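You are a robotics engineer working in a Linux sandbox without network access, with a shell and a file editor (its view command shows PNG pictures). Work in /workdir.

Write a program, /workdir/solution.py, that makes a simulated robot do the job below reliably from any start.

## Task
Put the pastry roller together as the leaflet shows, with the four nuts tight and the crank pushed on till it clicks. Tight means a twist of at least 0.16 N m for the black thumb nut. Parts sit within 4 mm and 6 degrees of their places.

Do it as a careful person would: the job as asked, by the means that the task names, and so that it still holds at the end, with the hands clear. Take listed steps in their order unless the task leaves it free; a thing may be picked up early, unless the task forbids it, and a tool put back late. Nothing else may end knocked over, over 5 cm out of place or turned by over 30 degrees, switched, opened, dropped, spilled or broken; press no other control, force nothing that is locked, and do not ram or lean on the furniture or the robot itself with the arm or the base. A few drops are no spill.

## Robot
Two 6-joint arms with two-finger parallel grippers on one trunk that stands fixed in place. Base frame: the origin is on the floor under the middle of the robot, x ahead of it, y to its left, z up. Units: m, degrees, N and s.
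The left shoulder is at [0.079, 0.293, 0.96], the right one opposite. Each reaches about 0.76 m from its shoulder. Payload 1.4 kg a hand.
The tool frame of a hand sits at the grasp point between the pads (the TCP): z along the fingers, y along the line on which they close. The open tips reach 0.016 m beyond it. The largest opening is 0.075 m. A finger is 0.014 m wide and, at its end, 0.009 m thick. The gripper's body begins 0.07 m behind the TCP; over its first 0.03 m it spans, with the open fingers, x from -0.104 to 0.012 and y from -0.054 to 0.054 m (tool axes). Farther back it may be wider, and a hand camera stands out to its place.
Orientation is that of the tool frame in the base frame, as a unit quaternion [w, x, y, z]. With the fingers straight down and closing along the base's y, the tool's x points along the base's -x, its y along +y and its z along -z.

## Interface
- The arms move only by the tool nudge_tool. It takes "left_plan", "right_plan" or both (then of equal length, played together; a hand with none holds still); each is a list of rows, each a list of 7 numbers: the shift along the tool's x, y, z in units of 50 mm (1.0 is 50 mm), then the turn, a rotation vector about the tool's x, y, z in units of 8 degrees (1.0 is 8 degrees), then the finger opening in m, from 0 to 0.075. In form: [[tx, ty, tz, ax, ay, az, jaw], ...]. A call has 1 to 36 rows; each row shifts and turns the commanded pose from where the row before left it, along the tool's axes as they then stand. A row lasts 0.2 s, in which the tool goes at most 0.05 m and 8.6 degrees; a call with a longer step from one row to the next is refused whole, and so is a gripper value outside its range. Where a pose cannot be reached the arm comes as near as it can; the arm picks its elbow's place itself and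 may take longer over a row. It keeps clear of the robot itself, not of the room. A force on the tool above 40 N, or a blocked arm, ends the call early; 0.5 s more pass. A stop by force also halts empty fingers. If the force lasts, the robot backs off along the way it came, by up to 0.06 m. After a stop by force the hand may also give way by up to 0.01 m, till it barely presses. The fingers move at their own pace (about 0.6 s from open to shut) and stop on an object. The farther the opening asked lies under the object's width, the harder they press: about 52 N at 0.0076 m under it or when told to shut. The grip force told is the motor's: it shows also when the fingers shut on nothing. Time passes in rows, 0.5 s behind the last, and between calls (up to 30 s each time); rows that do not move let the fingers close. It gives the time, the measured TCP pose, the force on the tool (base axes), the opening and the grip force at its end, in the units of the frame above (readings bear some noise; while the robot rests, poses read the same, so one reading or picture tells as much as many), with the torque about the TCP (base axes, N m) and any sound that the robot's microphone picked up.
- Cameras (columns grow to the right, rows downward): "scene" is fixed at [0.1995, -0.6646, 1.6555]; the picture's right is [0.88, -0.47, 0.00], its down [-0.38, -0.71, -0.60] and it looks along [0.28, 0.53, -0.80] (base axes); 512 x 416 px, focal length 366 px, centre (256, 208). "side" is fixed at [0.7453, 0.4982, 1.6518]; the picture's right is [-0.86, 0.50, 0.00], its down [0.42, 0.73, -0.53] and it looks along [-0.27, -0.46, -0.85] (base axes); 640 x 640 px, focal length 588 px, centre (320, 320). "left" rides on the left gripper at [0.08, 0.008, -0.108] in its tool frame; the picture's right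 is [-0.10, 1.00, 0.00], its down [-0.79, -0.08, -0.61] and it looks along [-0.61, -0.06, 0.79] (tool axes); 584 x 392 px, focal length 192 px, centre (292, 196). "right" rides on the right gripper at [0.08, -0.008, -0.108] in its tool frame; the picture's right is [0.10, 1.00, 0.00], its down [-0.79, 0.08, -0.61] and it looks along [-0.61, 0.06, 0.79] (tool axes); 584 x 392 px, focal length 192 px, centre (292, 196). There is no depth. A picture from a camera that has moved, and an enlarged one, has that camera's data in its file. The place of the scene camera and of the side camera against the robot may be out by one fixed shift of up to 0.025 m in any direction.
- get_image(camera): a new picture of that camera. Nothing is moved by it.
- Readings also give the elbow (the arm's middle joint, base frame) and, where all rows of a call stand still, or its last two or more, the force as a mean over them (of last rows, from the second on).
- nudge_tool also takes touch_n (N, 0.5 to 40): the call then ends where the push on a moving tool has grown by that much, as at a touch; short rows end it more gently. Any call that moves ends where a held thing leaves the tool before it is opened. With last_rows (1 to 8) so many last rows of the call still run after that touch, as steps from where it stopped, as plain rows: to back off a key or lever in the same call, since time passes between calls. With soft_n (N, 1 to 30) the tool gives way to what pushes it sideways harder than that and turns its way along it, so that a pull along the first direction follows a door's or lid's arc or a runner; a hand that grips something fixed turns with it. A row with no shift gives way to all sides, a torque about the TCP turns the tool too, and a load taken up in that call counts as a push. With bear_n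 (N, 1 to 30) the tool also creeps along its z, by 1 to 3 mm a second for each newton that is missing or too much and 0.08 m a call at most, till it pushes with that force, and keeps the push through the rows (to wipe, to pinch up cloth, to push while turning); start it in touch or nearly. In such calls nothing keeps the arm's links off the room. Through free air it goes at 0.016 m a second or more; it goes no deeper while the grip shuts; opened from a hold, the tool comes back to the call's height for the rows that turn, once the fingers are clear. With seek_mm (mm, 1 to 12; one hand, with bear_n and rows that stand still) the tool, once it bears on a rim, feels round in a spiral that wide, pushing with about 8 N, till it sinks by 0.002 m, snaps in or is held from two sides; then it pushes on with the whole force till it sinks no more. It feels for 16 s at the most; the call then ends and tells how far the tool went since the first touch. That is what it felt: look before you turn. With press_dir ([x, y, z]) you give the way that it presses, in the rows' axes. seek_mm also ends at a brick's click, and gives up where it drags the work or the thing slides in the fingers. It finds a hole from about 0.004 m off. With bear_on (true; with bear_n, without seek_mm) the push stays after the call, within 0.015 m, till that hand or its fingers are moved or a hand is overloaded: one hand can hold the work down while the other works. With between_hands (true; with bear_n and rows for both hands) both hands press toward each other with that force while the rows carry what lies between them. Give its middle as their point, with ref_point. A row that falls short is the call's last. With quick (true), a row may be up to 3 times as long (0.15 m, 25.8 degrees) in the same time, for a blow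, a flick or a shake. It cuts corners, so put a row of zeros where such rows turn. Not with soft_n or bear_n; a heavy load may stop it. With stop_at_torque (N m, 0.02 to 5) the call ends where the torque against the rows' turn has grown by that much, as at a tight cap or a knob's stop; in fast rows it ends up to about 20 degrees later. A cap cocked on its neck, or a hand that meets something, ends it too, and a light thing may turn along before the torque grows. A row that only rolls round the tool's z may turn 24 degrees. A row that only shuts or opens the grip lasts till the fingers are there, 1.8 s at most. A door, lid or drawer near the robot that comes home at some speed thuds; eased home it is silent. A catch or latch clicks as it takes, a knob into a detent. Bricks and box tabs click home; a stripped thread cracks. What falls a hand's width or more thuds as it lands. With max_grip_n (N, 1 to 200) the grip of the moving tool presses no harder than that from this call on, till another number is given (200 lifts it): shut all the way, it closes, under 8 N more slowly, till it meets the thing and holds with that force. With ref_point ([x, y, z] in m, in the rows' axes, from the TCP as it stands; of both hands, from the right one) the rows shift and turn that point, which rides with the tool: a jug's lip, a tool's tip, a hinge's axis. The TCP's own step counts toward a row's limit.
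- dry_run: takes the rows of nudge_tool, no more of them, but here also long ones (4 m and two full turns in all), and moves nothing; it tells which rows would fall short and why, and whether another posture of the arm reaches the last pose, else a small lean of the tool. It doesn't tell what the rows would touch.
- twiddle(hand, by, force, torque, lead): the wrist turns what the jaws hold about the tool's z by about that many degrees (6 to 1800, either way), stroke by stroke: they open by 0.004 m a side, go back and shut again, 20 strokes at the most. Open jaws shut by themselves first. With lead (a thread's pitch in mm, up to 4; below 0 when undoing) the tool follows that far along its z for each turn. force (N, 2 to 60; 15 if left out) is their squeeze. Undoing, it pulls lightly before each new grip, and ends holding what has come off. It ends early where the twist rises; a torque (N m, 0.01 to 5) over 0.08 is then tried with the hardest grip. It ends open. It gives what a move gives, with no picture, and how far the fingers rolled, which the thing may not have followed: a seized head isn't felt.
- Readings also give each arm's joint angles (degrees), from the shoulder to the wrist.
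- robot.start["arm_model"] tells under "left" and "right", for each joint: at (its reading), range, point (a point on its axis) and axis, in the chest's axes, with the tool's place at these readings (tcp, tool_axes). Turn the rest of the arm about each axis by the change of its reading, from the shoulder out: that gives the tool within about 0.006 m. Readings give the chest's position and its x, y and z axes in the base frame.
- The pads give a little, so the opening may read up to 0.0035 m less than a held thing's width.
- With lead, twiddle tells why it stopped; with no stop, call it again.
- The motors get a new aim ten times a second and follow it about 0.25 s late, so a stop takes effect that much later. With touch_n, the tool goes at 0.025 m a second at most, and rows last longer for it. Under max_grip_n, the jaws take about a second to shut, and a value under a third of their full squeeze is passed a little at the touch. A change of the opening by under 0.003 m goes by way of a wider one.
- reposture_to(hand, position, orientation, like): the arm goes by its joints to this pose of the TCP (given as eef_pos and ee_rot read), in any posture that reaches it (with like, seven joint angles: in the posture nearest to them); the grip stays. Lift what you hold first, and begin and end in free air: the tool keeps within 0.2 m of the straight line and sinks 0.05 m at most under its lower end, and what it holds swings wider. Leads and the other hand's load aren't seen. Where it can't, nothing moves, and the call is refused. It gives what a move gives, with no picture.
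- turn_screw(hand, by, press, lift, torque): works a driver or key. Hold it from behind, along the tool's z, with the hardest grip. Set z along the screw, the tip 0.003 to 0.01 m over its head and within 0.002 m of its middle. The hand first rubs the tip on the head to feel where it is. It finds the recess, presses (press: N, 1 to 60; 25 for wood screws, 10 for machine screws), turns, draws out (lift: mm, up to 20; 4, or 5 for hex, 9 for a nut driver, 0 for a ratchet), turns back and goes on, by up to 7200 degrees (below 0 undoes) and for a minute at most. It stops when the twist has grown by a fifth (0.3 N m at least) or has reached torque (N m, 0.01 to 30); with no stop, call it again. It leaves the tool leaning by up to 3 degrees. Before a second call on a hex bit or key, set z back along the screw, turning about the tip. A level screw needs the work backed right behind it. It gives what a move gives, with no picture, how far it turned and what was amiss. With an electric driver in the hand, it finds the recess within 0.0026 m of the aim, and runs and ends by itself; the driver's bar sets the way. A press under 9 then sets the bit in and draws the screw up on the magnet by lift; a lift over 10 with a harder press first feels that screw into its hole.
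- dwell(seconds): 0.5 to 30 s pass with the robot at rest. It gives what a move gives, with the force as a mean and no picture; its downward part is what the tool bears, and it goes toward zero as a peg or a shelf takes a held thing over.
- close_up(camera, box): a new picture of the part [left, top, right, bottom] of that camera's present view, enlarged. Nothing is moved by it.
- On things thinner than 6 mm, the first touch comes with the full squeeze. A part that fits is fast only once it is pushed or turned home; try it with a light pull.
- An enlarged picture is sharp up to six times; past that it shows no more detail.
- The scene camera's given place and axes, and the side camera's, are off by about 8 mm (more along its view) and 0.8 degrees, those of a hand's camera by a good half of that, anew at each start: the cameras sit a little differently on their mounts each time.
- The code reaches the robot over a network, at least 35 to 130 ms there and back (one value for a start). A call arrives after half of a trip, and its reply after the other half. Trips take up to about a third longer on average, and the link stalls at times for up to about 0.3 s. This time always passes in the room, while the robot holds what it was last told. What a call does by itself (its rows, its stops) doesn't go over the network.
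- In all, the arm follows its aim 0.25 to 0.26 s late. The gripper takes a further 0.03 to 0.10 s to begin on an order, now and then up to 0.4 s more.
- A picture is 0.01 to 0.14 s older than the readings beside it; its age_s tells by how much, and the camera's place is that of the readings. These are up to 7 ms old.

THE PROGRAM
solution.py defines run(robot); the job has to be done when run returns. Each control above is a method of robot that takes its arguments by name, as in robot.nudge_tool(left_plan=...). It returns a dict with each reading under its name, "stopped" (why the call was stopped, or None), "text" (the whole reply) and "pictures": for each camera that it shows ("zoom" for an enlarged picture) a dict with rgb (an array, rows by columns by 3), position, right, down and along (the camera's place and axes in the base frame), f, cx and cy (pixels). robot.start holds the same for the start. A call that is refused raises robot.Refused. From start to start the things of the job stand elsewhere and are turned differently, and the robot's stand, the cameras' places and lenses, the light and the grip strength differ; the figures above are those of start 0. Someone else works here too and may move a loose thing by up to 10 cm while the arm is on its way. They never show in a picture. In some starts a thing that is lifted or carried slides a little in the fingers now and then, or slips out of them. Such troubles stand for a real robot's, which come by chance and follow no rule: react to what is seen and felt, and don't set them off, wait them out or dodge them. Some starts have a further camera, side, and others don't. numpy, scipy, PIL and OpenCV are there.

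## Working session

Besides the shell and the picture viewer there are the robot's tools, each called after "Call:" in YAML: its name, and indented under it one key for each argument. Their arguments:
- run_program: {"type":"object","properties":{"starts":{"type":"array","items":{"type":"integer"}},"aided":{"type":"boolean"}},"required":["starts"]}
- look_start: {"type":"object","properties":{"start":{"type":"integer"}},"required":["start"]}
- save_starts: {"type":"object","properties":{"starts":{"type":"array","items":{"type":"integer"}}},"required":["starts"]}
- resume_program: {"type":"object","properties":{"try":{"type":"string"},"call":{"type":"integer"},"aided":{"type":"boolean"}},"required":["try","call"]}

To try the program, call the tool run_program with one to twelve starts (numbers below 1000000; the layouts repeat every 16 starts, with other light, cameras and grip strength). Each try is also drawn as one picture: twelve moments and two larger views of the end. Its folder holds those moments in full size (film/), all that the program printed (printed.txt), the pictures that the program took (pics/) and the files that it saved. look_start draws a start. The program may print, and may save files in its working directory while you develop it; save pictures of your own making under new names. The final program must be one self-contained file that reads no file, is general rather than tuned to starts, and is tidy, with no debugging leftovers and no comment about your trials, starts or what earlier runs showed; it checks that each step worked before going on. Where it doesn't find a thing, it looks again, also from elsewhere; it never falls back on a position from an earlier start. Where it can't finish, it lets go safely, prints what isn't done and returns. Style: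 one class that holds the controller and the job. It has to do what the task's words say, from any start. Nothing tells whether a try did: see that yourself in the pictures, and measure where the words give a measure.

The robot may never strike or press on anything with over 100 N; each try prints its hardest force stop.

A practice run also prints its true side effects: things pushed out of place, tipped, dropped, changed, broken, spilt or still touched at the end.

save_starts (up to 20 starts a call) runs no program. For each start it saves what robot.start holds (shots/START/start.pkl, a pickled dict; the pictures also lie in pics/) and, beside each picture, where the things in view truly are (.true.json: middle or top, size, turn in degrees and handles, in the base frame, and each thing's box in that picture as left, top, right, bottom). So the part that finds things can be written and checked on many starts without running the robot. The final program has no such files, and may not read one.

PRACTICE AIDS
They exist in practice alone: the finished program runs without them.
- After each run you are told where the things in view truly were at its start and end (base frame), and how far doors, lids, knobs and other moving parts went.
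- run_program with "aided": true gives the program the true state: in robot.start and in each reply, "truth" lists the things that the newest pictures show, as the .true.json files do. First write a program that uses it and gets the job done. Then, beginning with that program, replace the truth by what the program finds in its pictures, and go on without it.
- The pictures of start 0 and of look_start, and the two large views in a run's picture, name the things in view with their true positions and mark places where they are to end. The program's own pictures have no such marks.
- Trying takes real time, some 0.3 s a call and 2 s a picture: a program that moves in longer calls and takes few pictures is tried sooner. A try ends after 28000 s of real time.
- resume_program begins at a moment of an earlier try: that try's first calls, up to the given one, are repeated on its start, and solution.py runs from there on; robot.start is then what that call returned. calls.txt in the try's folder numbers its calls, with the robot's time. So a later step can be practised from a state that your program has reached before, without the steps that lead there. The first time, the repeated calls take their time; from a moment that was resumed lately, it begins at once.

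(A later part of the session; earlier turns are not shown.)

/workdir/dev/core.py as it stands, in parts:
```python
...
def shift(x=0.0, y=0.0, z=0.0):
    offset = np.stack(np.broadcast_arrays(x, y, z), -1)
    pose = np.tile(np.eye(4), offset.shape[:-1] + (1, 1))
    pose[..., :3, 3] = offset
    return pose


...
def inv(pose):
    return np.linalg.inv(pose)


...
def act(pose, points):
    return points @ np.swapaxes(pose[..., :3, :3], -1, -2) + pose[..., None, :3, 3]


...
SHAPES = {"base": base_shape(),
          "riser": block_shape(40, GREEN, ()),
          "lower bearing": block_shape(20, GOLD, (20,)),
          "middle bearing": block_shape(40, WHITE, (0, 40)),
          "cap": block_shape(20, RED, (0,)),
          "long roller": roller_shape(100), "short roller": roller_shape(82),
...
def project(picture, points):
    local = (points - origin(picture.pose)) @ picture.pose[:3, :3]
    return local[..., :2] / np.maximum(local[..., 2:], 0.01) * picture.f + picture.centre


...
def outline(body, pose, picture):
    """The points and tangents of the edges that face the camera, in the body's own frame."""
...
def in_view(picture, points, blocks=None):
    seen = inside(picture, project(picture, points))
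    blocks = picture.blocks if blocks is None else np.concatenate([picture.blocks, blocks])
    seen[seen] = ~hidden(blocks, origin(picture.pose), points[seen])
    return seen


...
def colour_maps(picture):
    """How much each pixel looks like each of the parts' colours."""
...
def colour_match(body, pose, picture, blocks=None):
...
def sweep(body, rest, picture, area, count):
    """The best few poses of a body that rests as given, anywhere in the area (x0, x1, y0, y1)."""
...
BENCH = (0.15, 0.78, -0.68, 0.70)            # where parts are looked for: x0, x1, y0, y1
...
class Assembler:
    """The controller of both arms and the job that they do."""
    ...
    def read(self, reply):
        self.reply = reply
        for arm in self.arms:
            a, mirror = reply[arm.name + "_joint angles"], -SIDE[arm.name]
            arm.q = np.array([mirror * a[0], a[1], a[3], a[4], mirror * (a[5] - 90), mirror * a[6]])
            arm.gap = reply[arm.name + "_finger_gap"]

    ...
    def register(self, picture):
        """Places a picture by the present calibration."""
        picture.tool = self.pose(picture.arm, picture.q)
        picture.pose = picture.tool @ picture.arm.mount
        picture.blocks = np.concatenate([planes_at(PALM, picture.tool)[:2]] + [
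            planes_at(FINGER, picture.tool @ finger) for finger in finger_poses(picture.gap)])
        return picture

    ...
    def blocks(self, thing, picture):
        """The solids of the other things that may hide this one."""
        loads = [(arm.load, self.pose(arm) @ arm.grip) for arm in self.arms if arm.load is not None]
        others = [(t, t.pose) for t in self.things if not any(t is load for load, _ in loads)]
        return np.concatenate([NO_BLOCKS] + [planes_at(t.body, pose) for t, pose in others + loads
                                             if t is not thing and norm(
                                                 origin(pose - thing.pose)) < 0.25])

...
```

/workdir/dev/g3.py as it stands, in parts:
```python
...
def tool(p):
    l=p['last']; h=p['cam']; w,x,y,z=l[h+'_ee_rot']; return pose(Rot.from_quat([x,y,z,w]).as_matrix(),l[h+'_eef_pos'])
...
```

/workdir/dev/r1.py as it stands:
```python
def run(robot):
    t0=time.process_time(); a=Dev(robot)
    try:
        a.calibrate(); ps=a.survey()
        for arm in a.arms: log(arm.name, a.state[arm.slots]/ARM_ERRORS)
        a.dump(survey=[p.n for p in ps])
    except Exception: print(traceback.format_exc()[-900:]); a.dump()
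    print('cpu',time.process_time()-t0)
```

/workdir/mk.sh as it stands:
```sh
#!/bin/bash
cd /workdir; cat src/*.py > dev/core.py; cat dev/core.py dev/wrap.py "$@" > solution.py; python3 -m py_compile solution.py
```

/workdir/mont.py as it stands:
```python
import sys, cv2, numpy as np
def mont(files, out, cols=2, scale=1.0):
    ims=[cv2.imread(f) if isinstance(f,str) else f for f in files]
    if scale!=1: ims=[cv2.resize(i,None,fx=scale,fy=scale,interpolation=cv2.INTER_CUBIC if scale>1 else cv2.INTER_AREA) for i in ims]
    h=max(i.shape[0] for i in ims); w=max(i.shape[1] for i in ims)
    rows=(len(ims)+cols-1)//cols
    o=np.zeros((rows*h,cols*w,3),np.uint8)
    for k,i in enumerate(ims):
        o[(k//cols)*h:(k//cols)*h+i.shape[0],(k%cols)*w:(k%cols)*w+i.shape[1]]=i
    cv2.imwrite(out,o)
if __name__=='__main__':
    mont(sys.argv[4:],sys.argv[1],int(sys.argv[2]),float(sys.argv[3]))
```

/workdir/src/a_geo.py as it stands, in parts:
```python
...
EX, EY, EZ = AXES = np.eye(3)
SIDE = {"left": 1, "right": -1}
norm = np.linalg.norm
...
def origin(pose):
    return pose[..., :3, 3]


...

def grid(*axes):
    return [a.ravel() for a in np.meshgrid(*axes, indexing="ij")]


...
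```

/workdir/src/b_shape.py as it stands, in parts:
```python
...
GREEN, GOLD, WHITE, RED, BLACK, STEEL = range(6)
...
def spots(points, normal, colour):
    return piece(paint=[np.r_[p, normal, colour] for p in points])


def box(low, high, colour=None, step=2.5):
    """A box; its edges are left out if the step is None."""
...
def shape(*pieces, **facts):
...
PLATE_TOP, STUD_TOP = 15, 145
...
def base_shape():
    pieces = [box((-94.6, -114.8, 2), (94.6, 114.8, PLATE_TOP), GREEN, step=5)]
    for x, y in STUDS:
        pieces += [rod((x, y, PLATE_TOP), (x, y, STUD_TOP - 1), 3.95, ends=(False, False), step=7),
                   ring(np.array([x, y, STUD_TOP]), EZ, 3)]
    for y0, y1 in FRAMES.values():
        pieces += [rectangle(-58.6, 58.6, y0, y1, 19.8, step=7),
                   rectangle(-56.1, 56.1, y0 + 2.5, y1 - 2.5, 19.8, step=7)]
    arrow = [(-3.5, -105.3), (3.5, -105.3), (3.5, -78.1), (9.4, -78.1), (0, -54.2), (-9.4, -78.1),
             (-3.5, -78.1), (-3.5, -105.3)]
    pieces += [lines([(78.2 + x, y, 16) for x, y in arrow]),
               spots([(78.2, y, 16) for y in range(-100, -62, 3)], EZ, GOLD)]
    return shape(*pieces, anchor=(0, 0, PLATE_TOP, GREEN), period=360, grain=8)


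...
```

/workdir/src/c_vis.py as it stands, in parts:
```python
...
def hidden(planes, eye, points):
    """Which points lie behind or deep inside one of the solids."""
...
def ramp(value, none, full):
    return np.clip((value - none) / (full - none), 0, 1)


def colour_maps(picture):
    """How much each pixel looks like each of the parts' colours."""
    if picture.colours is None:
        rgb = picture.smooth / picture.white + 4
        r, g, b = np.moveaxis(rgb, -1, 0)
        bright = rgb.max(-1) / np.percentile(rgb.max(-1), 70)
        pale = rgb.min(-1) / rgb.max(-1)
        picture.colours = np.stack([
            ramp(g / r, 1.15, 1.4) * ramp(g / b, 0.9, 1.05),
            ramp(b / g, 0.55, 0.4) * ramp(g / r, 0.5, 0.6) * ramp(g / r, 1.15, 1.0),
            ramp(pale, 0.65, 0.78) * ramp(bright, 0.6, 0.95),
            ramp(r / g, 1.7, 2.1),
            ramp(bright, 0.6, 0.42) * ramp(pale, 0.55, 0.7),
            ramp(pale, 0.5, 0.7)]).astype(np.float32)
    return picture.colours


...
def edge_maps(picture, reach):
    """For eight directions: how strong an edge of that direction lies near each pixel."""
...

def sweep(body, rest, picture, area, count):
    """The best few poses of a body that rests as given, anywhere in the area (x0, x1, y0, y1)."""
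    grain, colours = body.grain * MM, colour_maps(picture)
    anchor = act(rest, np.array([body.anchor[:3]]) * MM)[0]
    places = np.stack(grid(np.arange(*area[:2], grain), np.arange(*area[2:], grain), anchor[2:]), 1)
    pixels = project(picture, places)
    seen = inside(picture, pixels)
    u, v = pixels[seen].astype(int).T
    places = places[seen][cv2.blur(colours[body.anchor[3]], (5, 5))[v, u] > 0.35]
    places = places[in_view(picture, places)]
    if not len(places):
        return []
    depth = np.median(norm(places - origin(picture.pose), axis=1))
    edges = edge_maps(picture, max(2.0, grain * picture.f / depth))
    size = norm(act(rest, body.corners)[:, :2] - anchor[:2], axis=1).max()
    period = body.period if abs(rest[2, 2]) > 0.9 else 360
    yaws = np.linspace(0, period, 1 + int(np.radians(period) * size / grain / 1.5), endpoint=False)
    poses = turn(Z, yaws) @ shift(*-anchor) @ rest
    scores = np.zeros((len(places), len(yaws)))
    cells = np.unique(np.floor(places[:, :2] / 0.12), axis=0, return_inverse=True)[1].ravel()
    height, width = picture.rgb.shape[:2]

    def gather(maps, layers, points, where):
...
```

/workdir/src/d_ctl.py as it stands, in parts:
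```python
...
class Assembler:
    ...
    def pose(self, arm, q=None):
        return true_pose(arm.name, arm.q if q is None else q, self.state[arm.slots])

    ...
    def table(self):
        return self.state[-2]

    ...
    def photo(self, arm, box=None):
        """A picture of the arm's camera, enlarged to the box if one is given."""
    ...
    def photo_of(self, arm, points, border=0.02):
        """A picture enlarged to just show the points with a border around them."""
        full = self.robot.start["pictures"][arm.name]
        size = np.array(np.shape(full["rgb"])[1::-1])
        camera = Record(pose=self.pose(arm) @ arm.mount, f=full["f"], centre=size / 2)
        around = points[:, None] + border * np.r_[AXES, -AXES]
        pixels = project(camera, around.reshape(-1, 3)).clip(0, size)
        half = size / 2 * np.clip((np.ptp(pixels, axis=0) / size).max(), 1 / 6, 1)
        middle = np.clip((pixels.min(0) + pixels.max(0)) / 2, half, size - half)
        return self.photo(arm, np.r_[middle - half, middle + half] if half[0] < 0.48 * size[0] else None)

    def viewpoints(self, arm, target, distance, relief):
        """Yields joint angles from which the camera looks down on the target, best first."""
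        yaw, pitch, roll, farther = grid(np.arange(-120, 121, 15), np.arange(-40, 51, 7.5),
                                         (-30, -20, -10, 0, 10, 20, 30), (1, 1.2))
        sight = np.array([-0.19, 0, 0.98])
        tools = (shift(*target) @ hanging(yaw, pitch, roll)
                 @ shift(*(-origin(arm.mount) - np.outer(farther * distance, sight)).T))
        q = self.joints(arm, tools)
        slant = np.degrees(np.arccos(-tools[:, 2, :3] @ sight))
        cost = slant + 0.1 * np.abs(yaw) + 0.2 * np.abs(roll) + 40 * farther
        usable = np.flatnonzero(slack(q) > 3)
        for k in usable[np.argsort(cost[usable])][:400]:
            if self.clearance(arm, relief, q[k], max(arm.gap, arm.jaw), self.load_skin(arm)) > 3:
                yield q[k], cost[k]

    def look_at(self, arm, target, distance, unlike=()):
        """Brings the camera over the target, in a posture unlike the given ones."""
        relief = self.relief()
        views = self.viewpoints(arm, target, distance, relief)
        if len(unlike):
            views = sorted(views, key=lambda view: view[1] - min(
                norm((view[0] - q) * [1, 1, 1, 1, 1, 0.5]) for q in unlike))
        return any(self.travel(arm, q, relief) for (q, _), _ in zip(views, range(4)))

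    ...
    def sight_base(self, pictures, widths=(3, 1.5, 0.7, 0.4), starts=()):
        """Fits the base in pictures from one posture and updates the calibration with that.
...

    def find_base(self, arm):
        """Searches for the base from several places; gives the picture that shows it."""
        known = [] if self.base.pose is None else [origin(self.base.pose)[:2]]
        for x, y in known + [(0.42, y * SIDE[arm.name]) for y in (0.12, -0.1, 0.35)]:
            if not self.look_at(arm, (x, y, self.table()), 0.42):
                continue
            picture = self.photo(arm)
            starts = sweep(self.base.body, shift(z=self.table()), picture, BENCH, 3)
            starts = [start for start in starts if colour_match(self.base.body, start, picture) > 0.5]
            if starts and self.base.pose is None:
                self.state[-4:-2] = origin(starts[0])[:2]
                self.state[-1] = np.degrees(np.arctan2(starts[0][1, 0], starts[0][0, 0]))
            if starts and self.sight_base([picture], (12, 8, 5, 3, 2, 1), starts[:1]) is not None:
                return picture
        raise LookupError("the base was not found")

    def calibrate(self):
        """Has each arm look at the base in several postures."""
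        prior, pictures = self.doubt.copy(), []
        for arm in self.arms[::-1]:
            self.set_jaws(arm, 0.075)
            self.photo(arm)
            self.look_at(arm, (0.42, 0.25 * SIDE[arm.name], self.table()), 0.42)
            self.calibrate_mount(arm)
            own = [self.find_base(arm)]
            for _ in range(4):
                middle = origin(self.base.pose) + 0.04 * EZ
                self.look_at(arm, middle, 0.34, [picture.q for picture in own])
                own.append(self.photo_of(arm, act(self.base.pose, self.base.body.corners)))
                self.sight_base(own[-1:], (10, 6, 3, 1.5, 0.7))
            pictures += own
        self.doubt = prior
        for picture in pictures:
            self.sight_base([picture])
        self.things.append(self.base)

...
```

View /workdir/v/a.png

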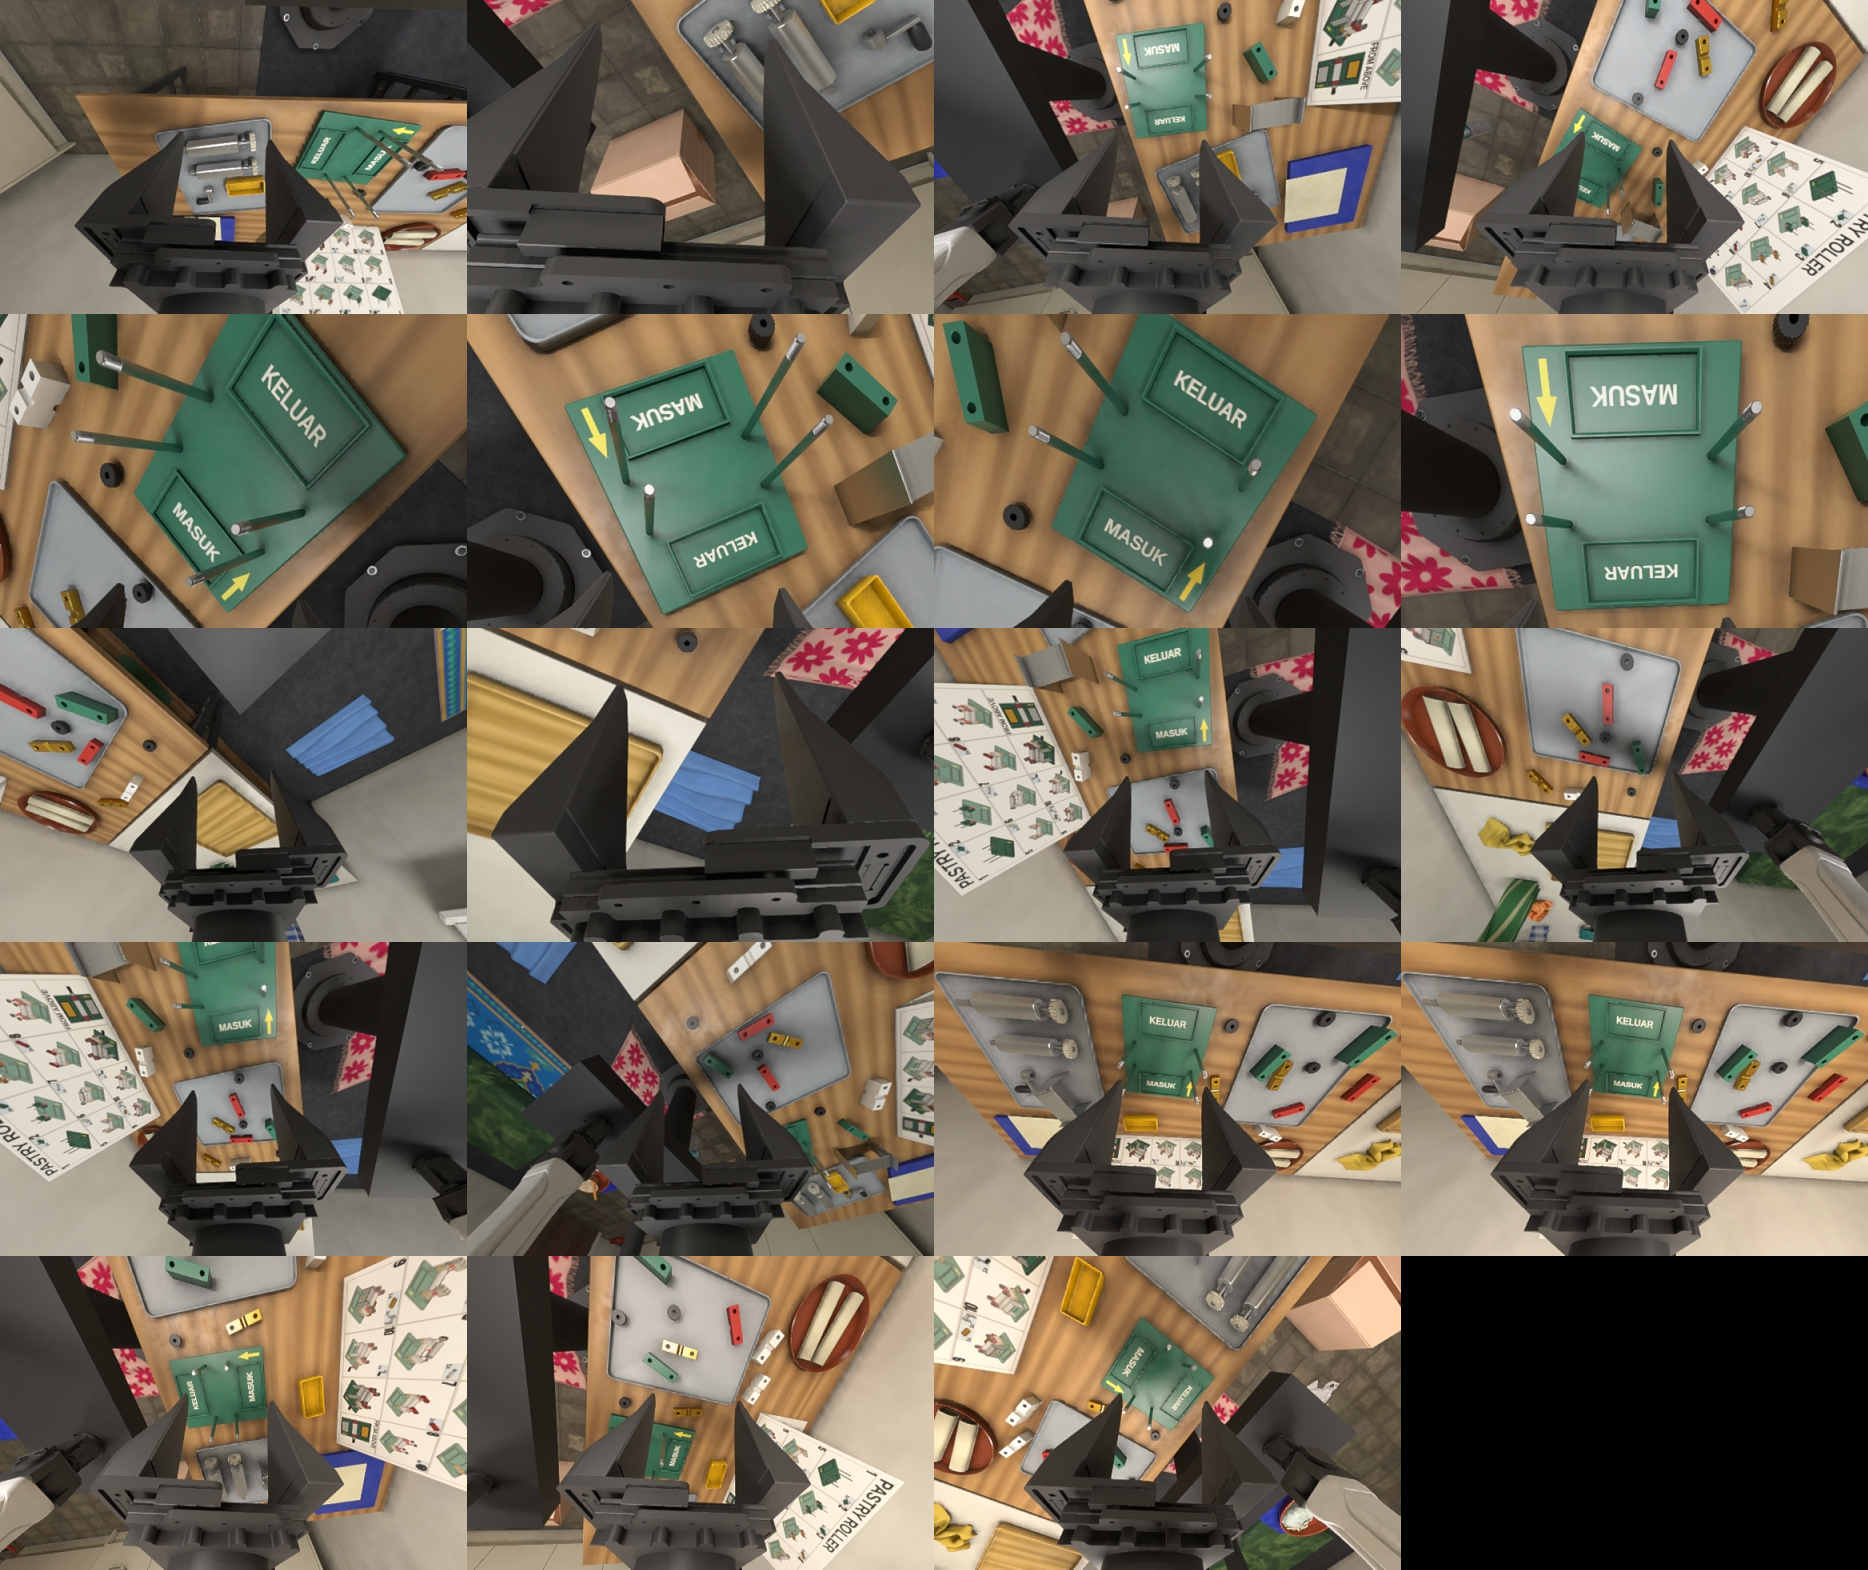

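```bash
cd /workdir; cat > dev/off.py <<'E'
import sys,pickle,glob,time; sys.path[:0]=['dev','.']
from core import *
import core
from mont import mont
np.set_printoptions(linewidth=200,suppress=True,precision=2)
def S6(x): return np.round(np.r_[x[:3]*1e3, x[3:]], 1)
def P6(T): return np.round(np.r_[T[:3,3]*1e3, np.degrees(np.arctan2(T[1,0],T[0,0])), np.degrees(np.arccos(np.clip(T[2,2],-1,1)))], 1)
class Fake:
    def __init__(s): s.start=pickle.load(open('shots/0/start.pkl','rb'))
def load(run,name='state.pkl'):
    d=pickle.load(open(f'runs/{run}/{name}','rb')); s=Assembler(Fake()); s.state,s.doubt,s.surveyed=d['state'],d['doubt'],d['surveyed']
    s.things=[Record(**t,body=SHAPES[t['kind']]) for t in d['things']]
    if s.things: s.base=s.things[0]
    s.arms=[Record(**a) for a in d['arms']]
    for a in s.arms: a.load=None if a.load is None else s.things[a.load]
    s.d=d; s.run=run; return s
def pic(s,n,asis=False):
    sh=[x for x in s.d['shots'] if x['n']==n][0]; rgb=cv2.imread(glob.glob(f'runs/{s.run}/pics/{n:03}_*.png')[0])[:,:,::-1].copy()
    arm=[a for a in s.arms if a.name==sh['arm']][0]
    p=Record(arm=arm,q=sh['q'],gap=sh['gap'],rgb=rgb,f=sh['f'],white=arm.white,centre=sh['centre'],colours=None,smooth=cv2.GaussianBlur(rgb.astype(np.float32),(0,0),.7),truth=sh['truth'],n=n)
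    s.register(p)
    if asis: p.blocks=p.blocks@p.tool@inv(sh['tool']); p.pose,p.tool=sh['pose'],sh['tool']
    return p
def overlay(picture,items,scale=1,im=None):
    if im is None: im=cv2.resize(picture.rgb[:,:,::-1],None,fx=scale,fy=scale,interpolation=cv2.INTER_CUBIC)
    for body,pose,col,*bl in items:
        pts=act(pose,outline(body,pose,picture)[0]); pts=pts[in_view(picture,pts,*bl)]
        for u in (project(picture,pts)+.5)*scale-.5: cv2.circle(im,(int(u[0]*16),int(u[1]*16)),8,col,-1,cv2.LINE_AA,4)
    return im
E
cat > dev/t2.py <<'E'
from off import *
ims=[]
for run in ('007_start16','007_start24'):
    s=load(run)
    for sh in s.d['shots']:
        if sh['box'] is None and sh['n']>5 and sh['n']!=22:
            p=pic(s,sh['n'],True); t=time.time(); st=sweep(s.base.body,shift(z=.74),p,BENCH,3)
            print(run,p.n,round(time.time()-t,1),[(P6(x)[[0,1,3]],round(colour_match(s.base.body,x,p),2)) for x in st])
            ims+=[overlay(p,[(s.base.body,x,(255,0,255)) for x in st[:1]]),(np.dstack([colour_maps(p)[k] for k in (1,0,3)])*255).astype(np.uint8)]
mont(ims,'v/a.png',4,.75)
E
python3 dev/t2.py
```

```text
Traceback (most recent call last):
  File "/workdir/dev/t2.py", line 7, in <module>
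    p=pic(s,sh['n'],True); t=time.time(); st=sweep(s.base.body,shift(z=.74),p,BENCH,3)
  File "/workdir/dev/off.py", line 18, in pic
    sh=[x for x in s.d['shots'] if x['n']==n][0]; rgb=cv2.imread(glob.glob(f'runs/{s.run}/pics/{n:03}_*.png')[0])[:,:,::-1].copy()
                                                                 ~~~~~~~~~~~~~~~~~~~~~~~~~~~~~~~~~~~~~~~~~~~~^^^
IndexError: list index out of range
```

View /workdir/v/a.png

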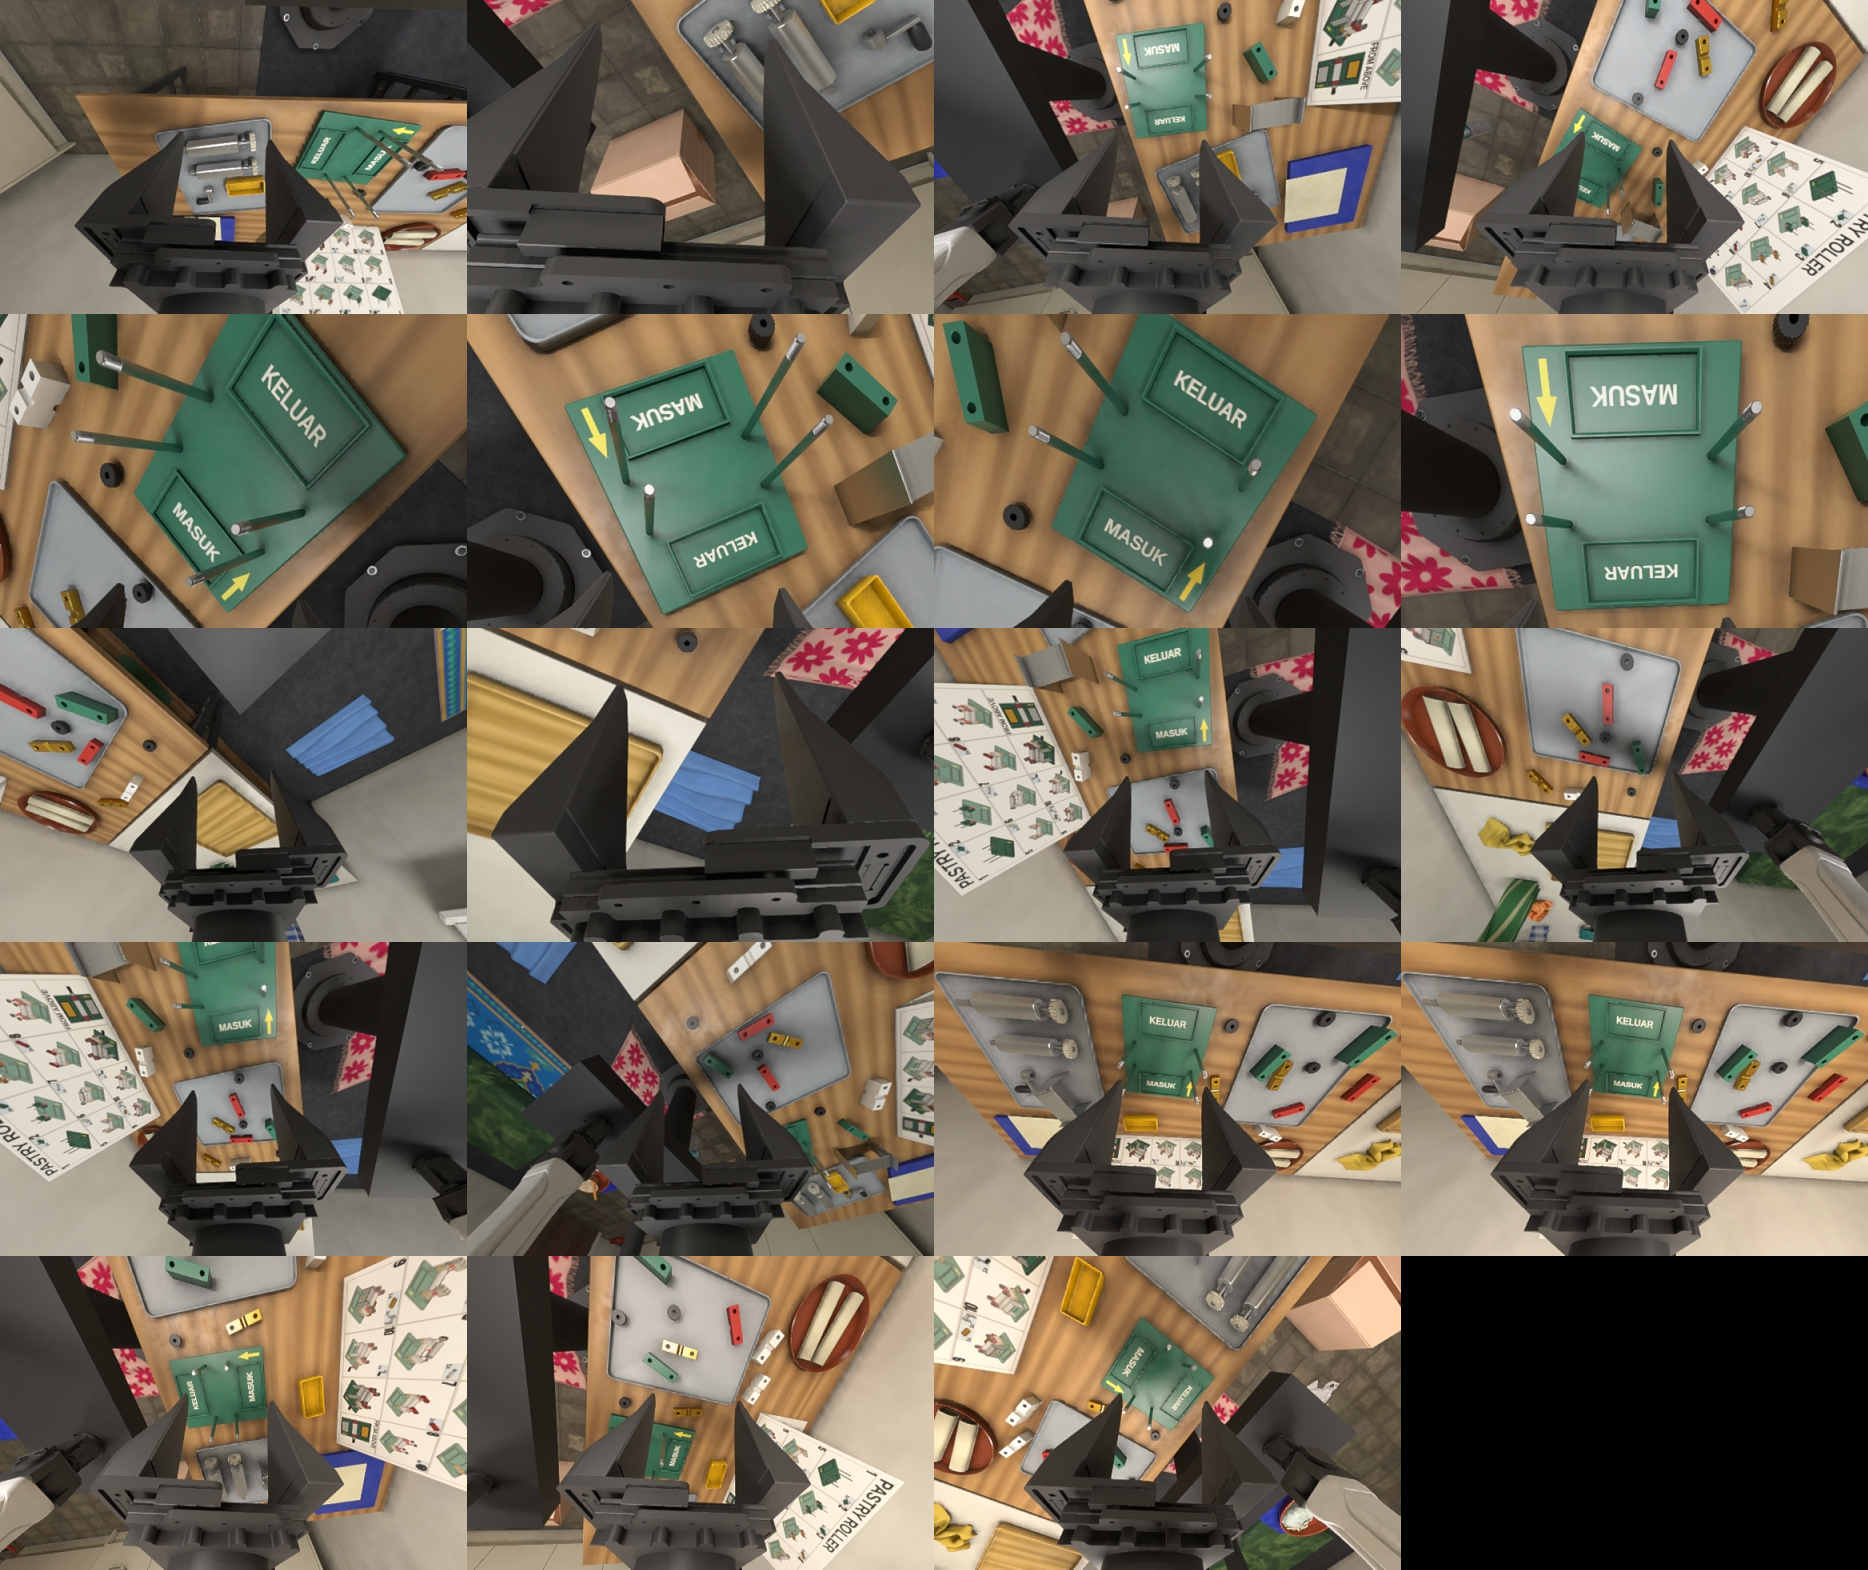

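```bash
cd /workdir; ls runs/007_start24/pics runs/007_start16/pics | grep png | tr '\n' ' '; cat runs/007_start24/calls.txt | tr '\n' ';'
```

```text
000_left.png 000_right.png 000_scene.png 000_side.png 002_right.png 006_zoom.png 008_right.png 011_right.png 014_zoom.png 018_zoom.png 022_zoom.png 025_zoom.png 027_left.png 031_zoom.png 033_left.png 036_left.png 038_left.png 041_left.png 000_left.png 000_right.png 000_scene.png 000_side.png 002_right.png 006_zoom.png 008_right.png 011_right.png 014_right.png 1 1.0 s nudge_tool;2 1.1 s get_image;3 3.9 s nudge_tool;4 8.8 s nudge_tool;5 8.9 s close_up;6 10.7 s nudge_tool;7 10.8 s get_image;8 15.0 s nudge_tool;9 15.0 s get_image;10 24.1 s nudge_tool;11 24.1 s get_image;
```

```bash
cd /workdir; python3 - <<'E'
s=open('dev/off.py').read()
s=s.replace("""sh=[x for x in s.d['shots'] if x['n']==n][0]; rgb=cv2.imread(glob.glob(f'runs/{s.run}/pics/{n:03}_*.png')[0])[:,:,::-1].copy()""","""sh=[x for x in s.d['shots'] if x['n']==n][0]; fs=sorted([f for f in glob.glob(f'runs/{s.run}/pics/*.png') if '/000_' not in f],key=lambda f:int(f.split('/')[-1].split('_')[0])); rgb=cv2.imread(fs[[x['n'] for x in s.d['shots']].index(n)])[:,:,::-1].copy()""")
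open('dev/off.py','w').write(s)
E
sed -i "s/mont(ims,'v\/a.png',4,.75)/mont(ims[:4]+ims[6:8]+ims[-6:],'v\/a.png',4,.65)/" dev/t2.py; python3 dev/t2.py
```

```text
007_start16 7 1.0 [(array([ 422., -144.,  180.]), 0.34), (array([ 422. , -144. ,   -4.6]), 0.34), (array([ 414. , -168. ,  -87.7]), 0.43)]
007_start16 9 1.0 [(array([ 438., -144.,  180.]), 0.52), (array([ 438. , -152. ,    4.6]), 0.43), (array([ 486. , -128. ,   87.7]), 0.3)]
007_start16 21 0.4 []
007_start16 26 1.0 [(array([ 414. , -168. ,  170.8]), 0.44), (array([ 414. , -168. ,   -9.2]), 0.4), (array([ 406. , -152. ,   83.1]), 0.5)]
007_start16 28 0.2 []
007_start16 30 1.0 [(array([ 414. , -168. ,  170.8]), 0.42), (array([ 414. , -168. ,   -9.2]), 0.5), (array([ 406. , -152. ,   83.1]), 0.48)]
007_start16 32 0.9 []
007_start24 7 1.1 [(array([ 374. , -248. ,   87.7]), 0.43), (array([ 382. , -248. ,  -92.3]), 0.46), (array([ 350., -296.,  180.]), 0.41)]
007_start24 9 1.2 [(array([ 374. , -152. ,   78.5]), 0.54), (array([ 398. , -248. ,   87.7]), 0.49), (array([ 486. , -216. ,   13.8]), 0.45)]
007_start24 11 1.3 [(array([ 366. , -256. ,   87.7]), 0.31), (array([ 374. , -256. ,  -87.7]), 0.35), (array([ 390., -304.,  180.]), 0.34)]
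```

View /workdir/v/a.png

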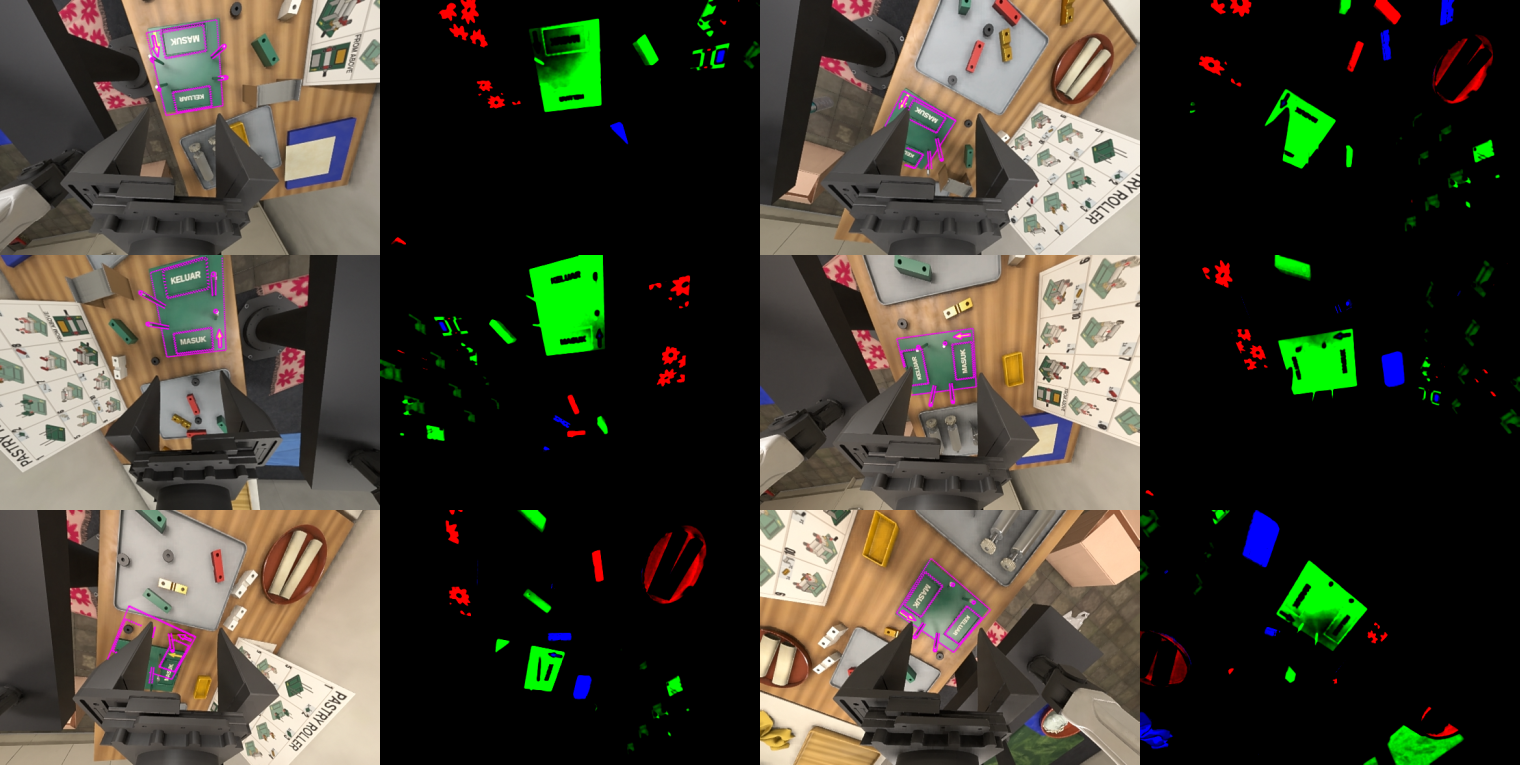

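```bash
cd /workdir; python3 - <<'E'
def sub(f,a,b,n=1):
    s=open(f).read(); assert s.count(a)>=1,(f,a); open(f,'w').write(s.replace(a,b) if n==0 else s.replace(a,b,n))
open('dev/ed.py','w').write('''def sub(f,a,b,n=1):
    f='/workdir/'+f; s=open(f).read(); assert s.count(a)>=1,(f,a); assert n==0 or s.count(a)==1,('many',f,a); open(f,'w').write(s.replace(a,b))
def span(f,a,b,new):
    f='/workdir/'+f; s=open(f).read(); i=s.index(a); j=s.index(b,i+1) if b else len(s); open(f,'w').write(s[:i]+new+s[j:])
''')
import sys; sys.path.insert(0,'dev')
from ed import *
sub('src/c_vis.py',"ramp(b / g, 0.55, 0.4) * ramp(g / r, 0.5, 0.6) * ramp(g / r, 1.15, 1.0),",
"ramp(g / r - b / g, 0.1, 0.25) * ramp(g / r, 0.5, 0.6) * ramp(g / r, 1.25, 1.1),")
sub('src/c_vis.py',"ramp(g / r, 1.15, 1.4) * ramp","ramp(g / r, 1.08, 1.3) * ramp")
sub('src/c_vis.py','''def sweep(body''','''def open_view(picture):
    """Which pixels the hand leaves free."""
    height, width = picture.rgb.shape[:2]
    v, u = grid(np.arange(2, height, 4), np.arange(2, width, 4))
    rays = np.c_[(np.c_[u, v] - picture.centre) / picture.f, np.ones(len(u))]
    free = ~hidden(picture.blocks, origin(picture.pose), act(picture.pose, rays))
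    free = free.reshape(len(range(2, height, 4)), -1).astype(np.uint8)
    return cv2.resize(cv2.erode(free, None), (width, height), interpolation=cv2.INTER_NEAREST) > 0


def sweep(body''')
sub('src/c_vis.py','''    edges = edge_maps(picture, max(2.0, grain * picture.f / depth))
''','''    free = open_view(picture)
    edges = np.where(free, edge_maps(picture, max(2.0, grain * picture.f / depth)), 0.3)
    colours = np.where(free, colours, 0.3)
''')
sub('src/b_shape.py',"box((-94.6, -114.8, 2), (94.6, 114.8, PLATE_TOP), GREEN, step=5)]","""box((-94.6, -114.8, 2), (94.6, 114.8, PLATE_TOP), step=5),
              spots(zip(*grid((-85, -30, 30, 65), (-102, -20, 20, 102), [PLATE_TOP])), EZ, GREEN)]""")
sub('src/b_shape.py',"range(-100, -62, 3)","range(-98, -62, 5)")
span('src/d_ctl.py','    def find_base','    def calibrate(self)','''    def find_base(self, arm):
        """Searches for the base from several places; gives the picture that shows it."""
        body, rest = self.base.body, shift(z=self.table())
        known = [] if self.base.pose is None else [origin(self.base.pose)[:2]]
        for x, y in known + [(0.42, y * SIDE[arm.name]) for y in (0.12, -0.1, 0.35)]:
            self.look_at(arm, (x, y, self.table()), 0.42)
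            for glimpse in sweep(body, rest, self.photo(arm), BENCH, 1):
                if norm(origin(glimpse)[:2] - (x, y)) > 0.04:
                    self.look_at(arm, origin(glimpse), 0.42)
                picture = self.photo_of(arm, act(glimpse, body.corners), 0.05)
                starts = sweep(body, rest, picture, around(glimpse, 0.1), 1)
                if starts and not known:
                    self.state[-4:-2], self.state[-1] = origin(starts[0])[:2], heading(starts[0])
                if starts and self.sight_base([picture], (10, 7, 4, 2, 1), starts) is not None:
                    return picture
        raise LookupError("the base was not found")

''')
sub('src/a_geo.py','''def grid(*axes)''','''def heading(pose):
    return np.degrees(np.arctan2(pose[..., 1, 0], pose[..., 0, 0]))


def around(pose, radius):
    """The square area (x0, x1, y0, y1) around a pose."""
    return (origin(pose)[:2, None] + [-radius, radius]).ravel()


def grid(*axes)''')
sub('src/d_ctl.py','''        around = points[:, None] + border * np.r_[AXES, -AXES]
        pixels = project(camera, around.reshape(-1, 3)).clip(0, size)''','''        padded = points[:, None] + border * np.r_[AXES, -AXES]
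        pixels = project(camera, padded.reshape(-1, 3)).clip(0, size)''')
sub('src/d_ctl.py','''        cost = slant + 0.1 * np.abs(yaw) + 0.2 * np.abs(roll) + 40 * farther
''','''        cost = (0.7 * np.abs(slant - 15) + 0.2 * np.abs(yaw) + 0.2 * np.abs(roll) + 40 * farther
                + 0.05 * np.abs(q - arm.q).max(1))
''')
sub('src/d_ctl.py','''norm((view[0] - q) * [1, 1, 1, 1, 1, 0.5]) for q in unlike))''','''min(50, norm((view[0] - q) * [1, 1, 1, 1, 1, 0.5])) for q in unlike))''')
sub('src/d_ctl.py','''            self.look_at(arm, (0.42, 0.25 * SIDE[arm.name], self.table()), 0.42)
''','''            self.look_at(arm, (0.42, 0.12 * SIDE[arm.name], self.table()), 0.42)
''')
E
./mk.sh dev/r1.py; python3 dev/t2.py
```

```text
007_start16 7 0.9 [(array([ 422. , -144. ,  175.4]), 0.93), (array([ 422. , -136. ,   -4.6]), 0.6), (array([ 478. , -136. ,  -92.3]), 0.55)]
007_start16 9 0.9 [(array([ 430. , -136. ,  175.4]), 1.0), (array([ 446. , -136. ,    4.6]), 0.78), (array([ 422. , -120. ,  -87.7]), 0.64)]
007_start16 21 0.3 []
007_start16 26 0.9 [(array([ 414. , -168. ,  170.8]), 0.99), (array([ 414. , -168. ,   -9.2]), 0.64), (array([ 406. , -136. ,   83.1]), 0.67)]
007_start16 28 0.2 []
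007_start16 30 0.9 [(array([ 414. , -168. ,  170.8]), 0.99), (array([ 414. , -168. ,   -9.2]), 0.68), (array([ 406. , -128. ,   78.5]), 0.66)]
007_start16 32 0.7 []
007_start24 7 1.3 [(array([ 374. , -248. ,   87.7]), 0.99), (array([ 374. , -248. ,  -92.3]), 0.65), (array([ 406. , -296. ,    4.6]), 0.75)]
007_start24 9 0.7 [(array([ 374. , -184. ,   92.3]), 0.83), (array([ 382. , -256. ,   96.9]), 0.86), (array([ 414. , -168. ,   -4.6]), 0.69)]
007_start24 11 0.8 [(array([ 374. , -256. ,   87.7]), 0.85), (array([ 366. , -264. ,  -87.7]), 0.77), (array([ 382., -304.,  180.]), 0.54)]
```

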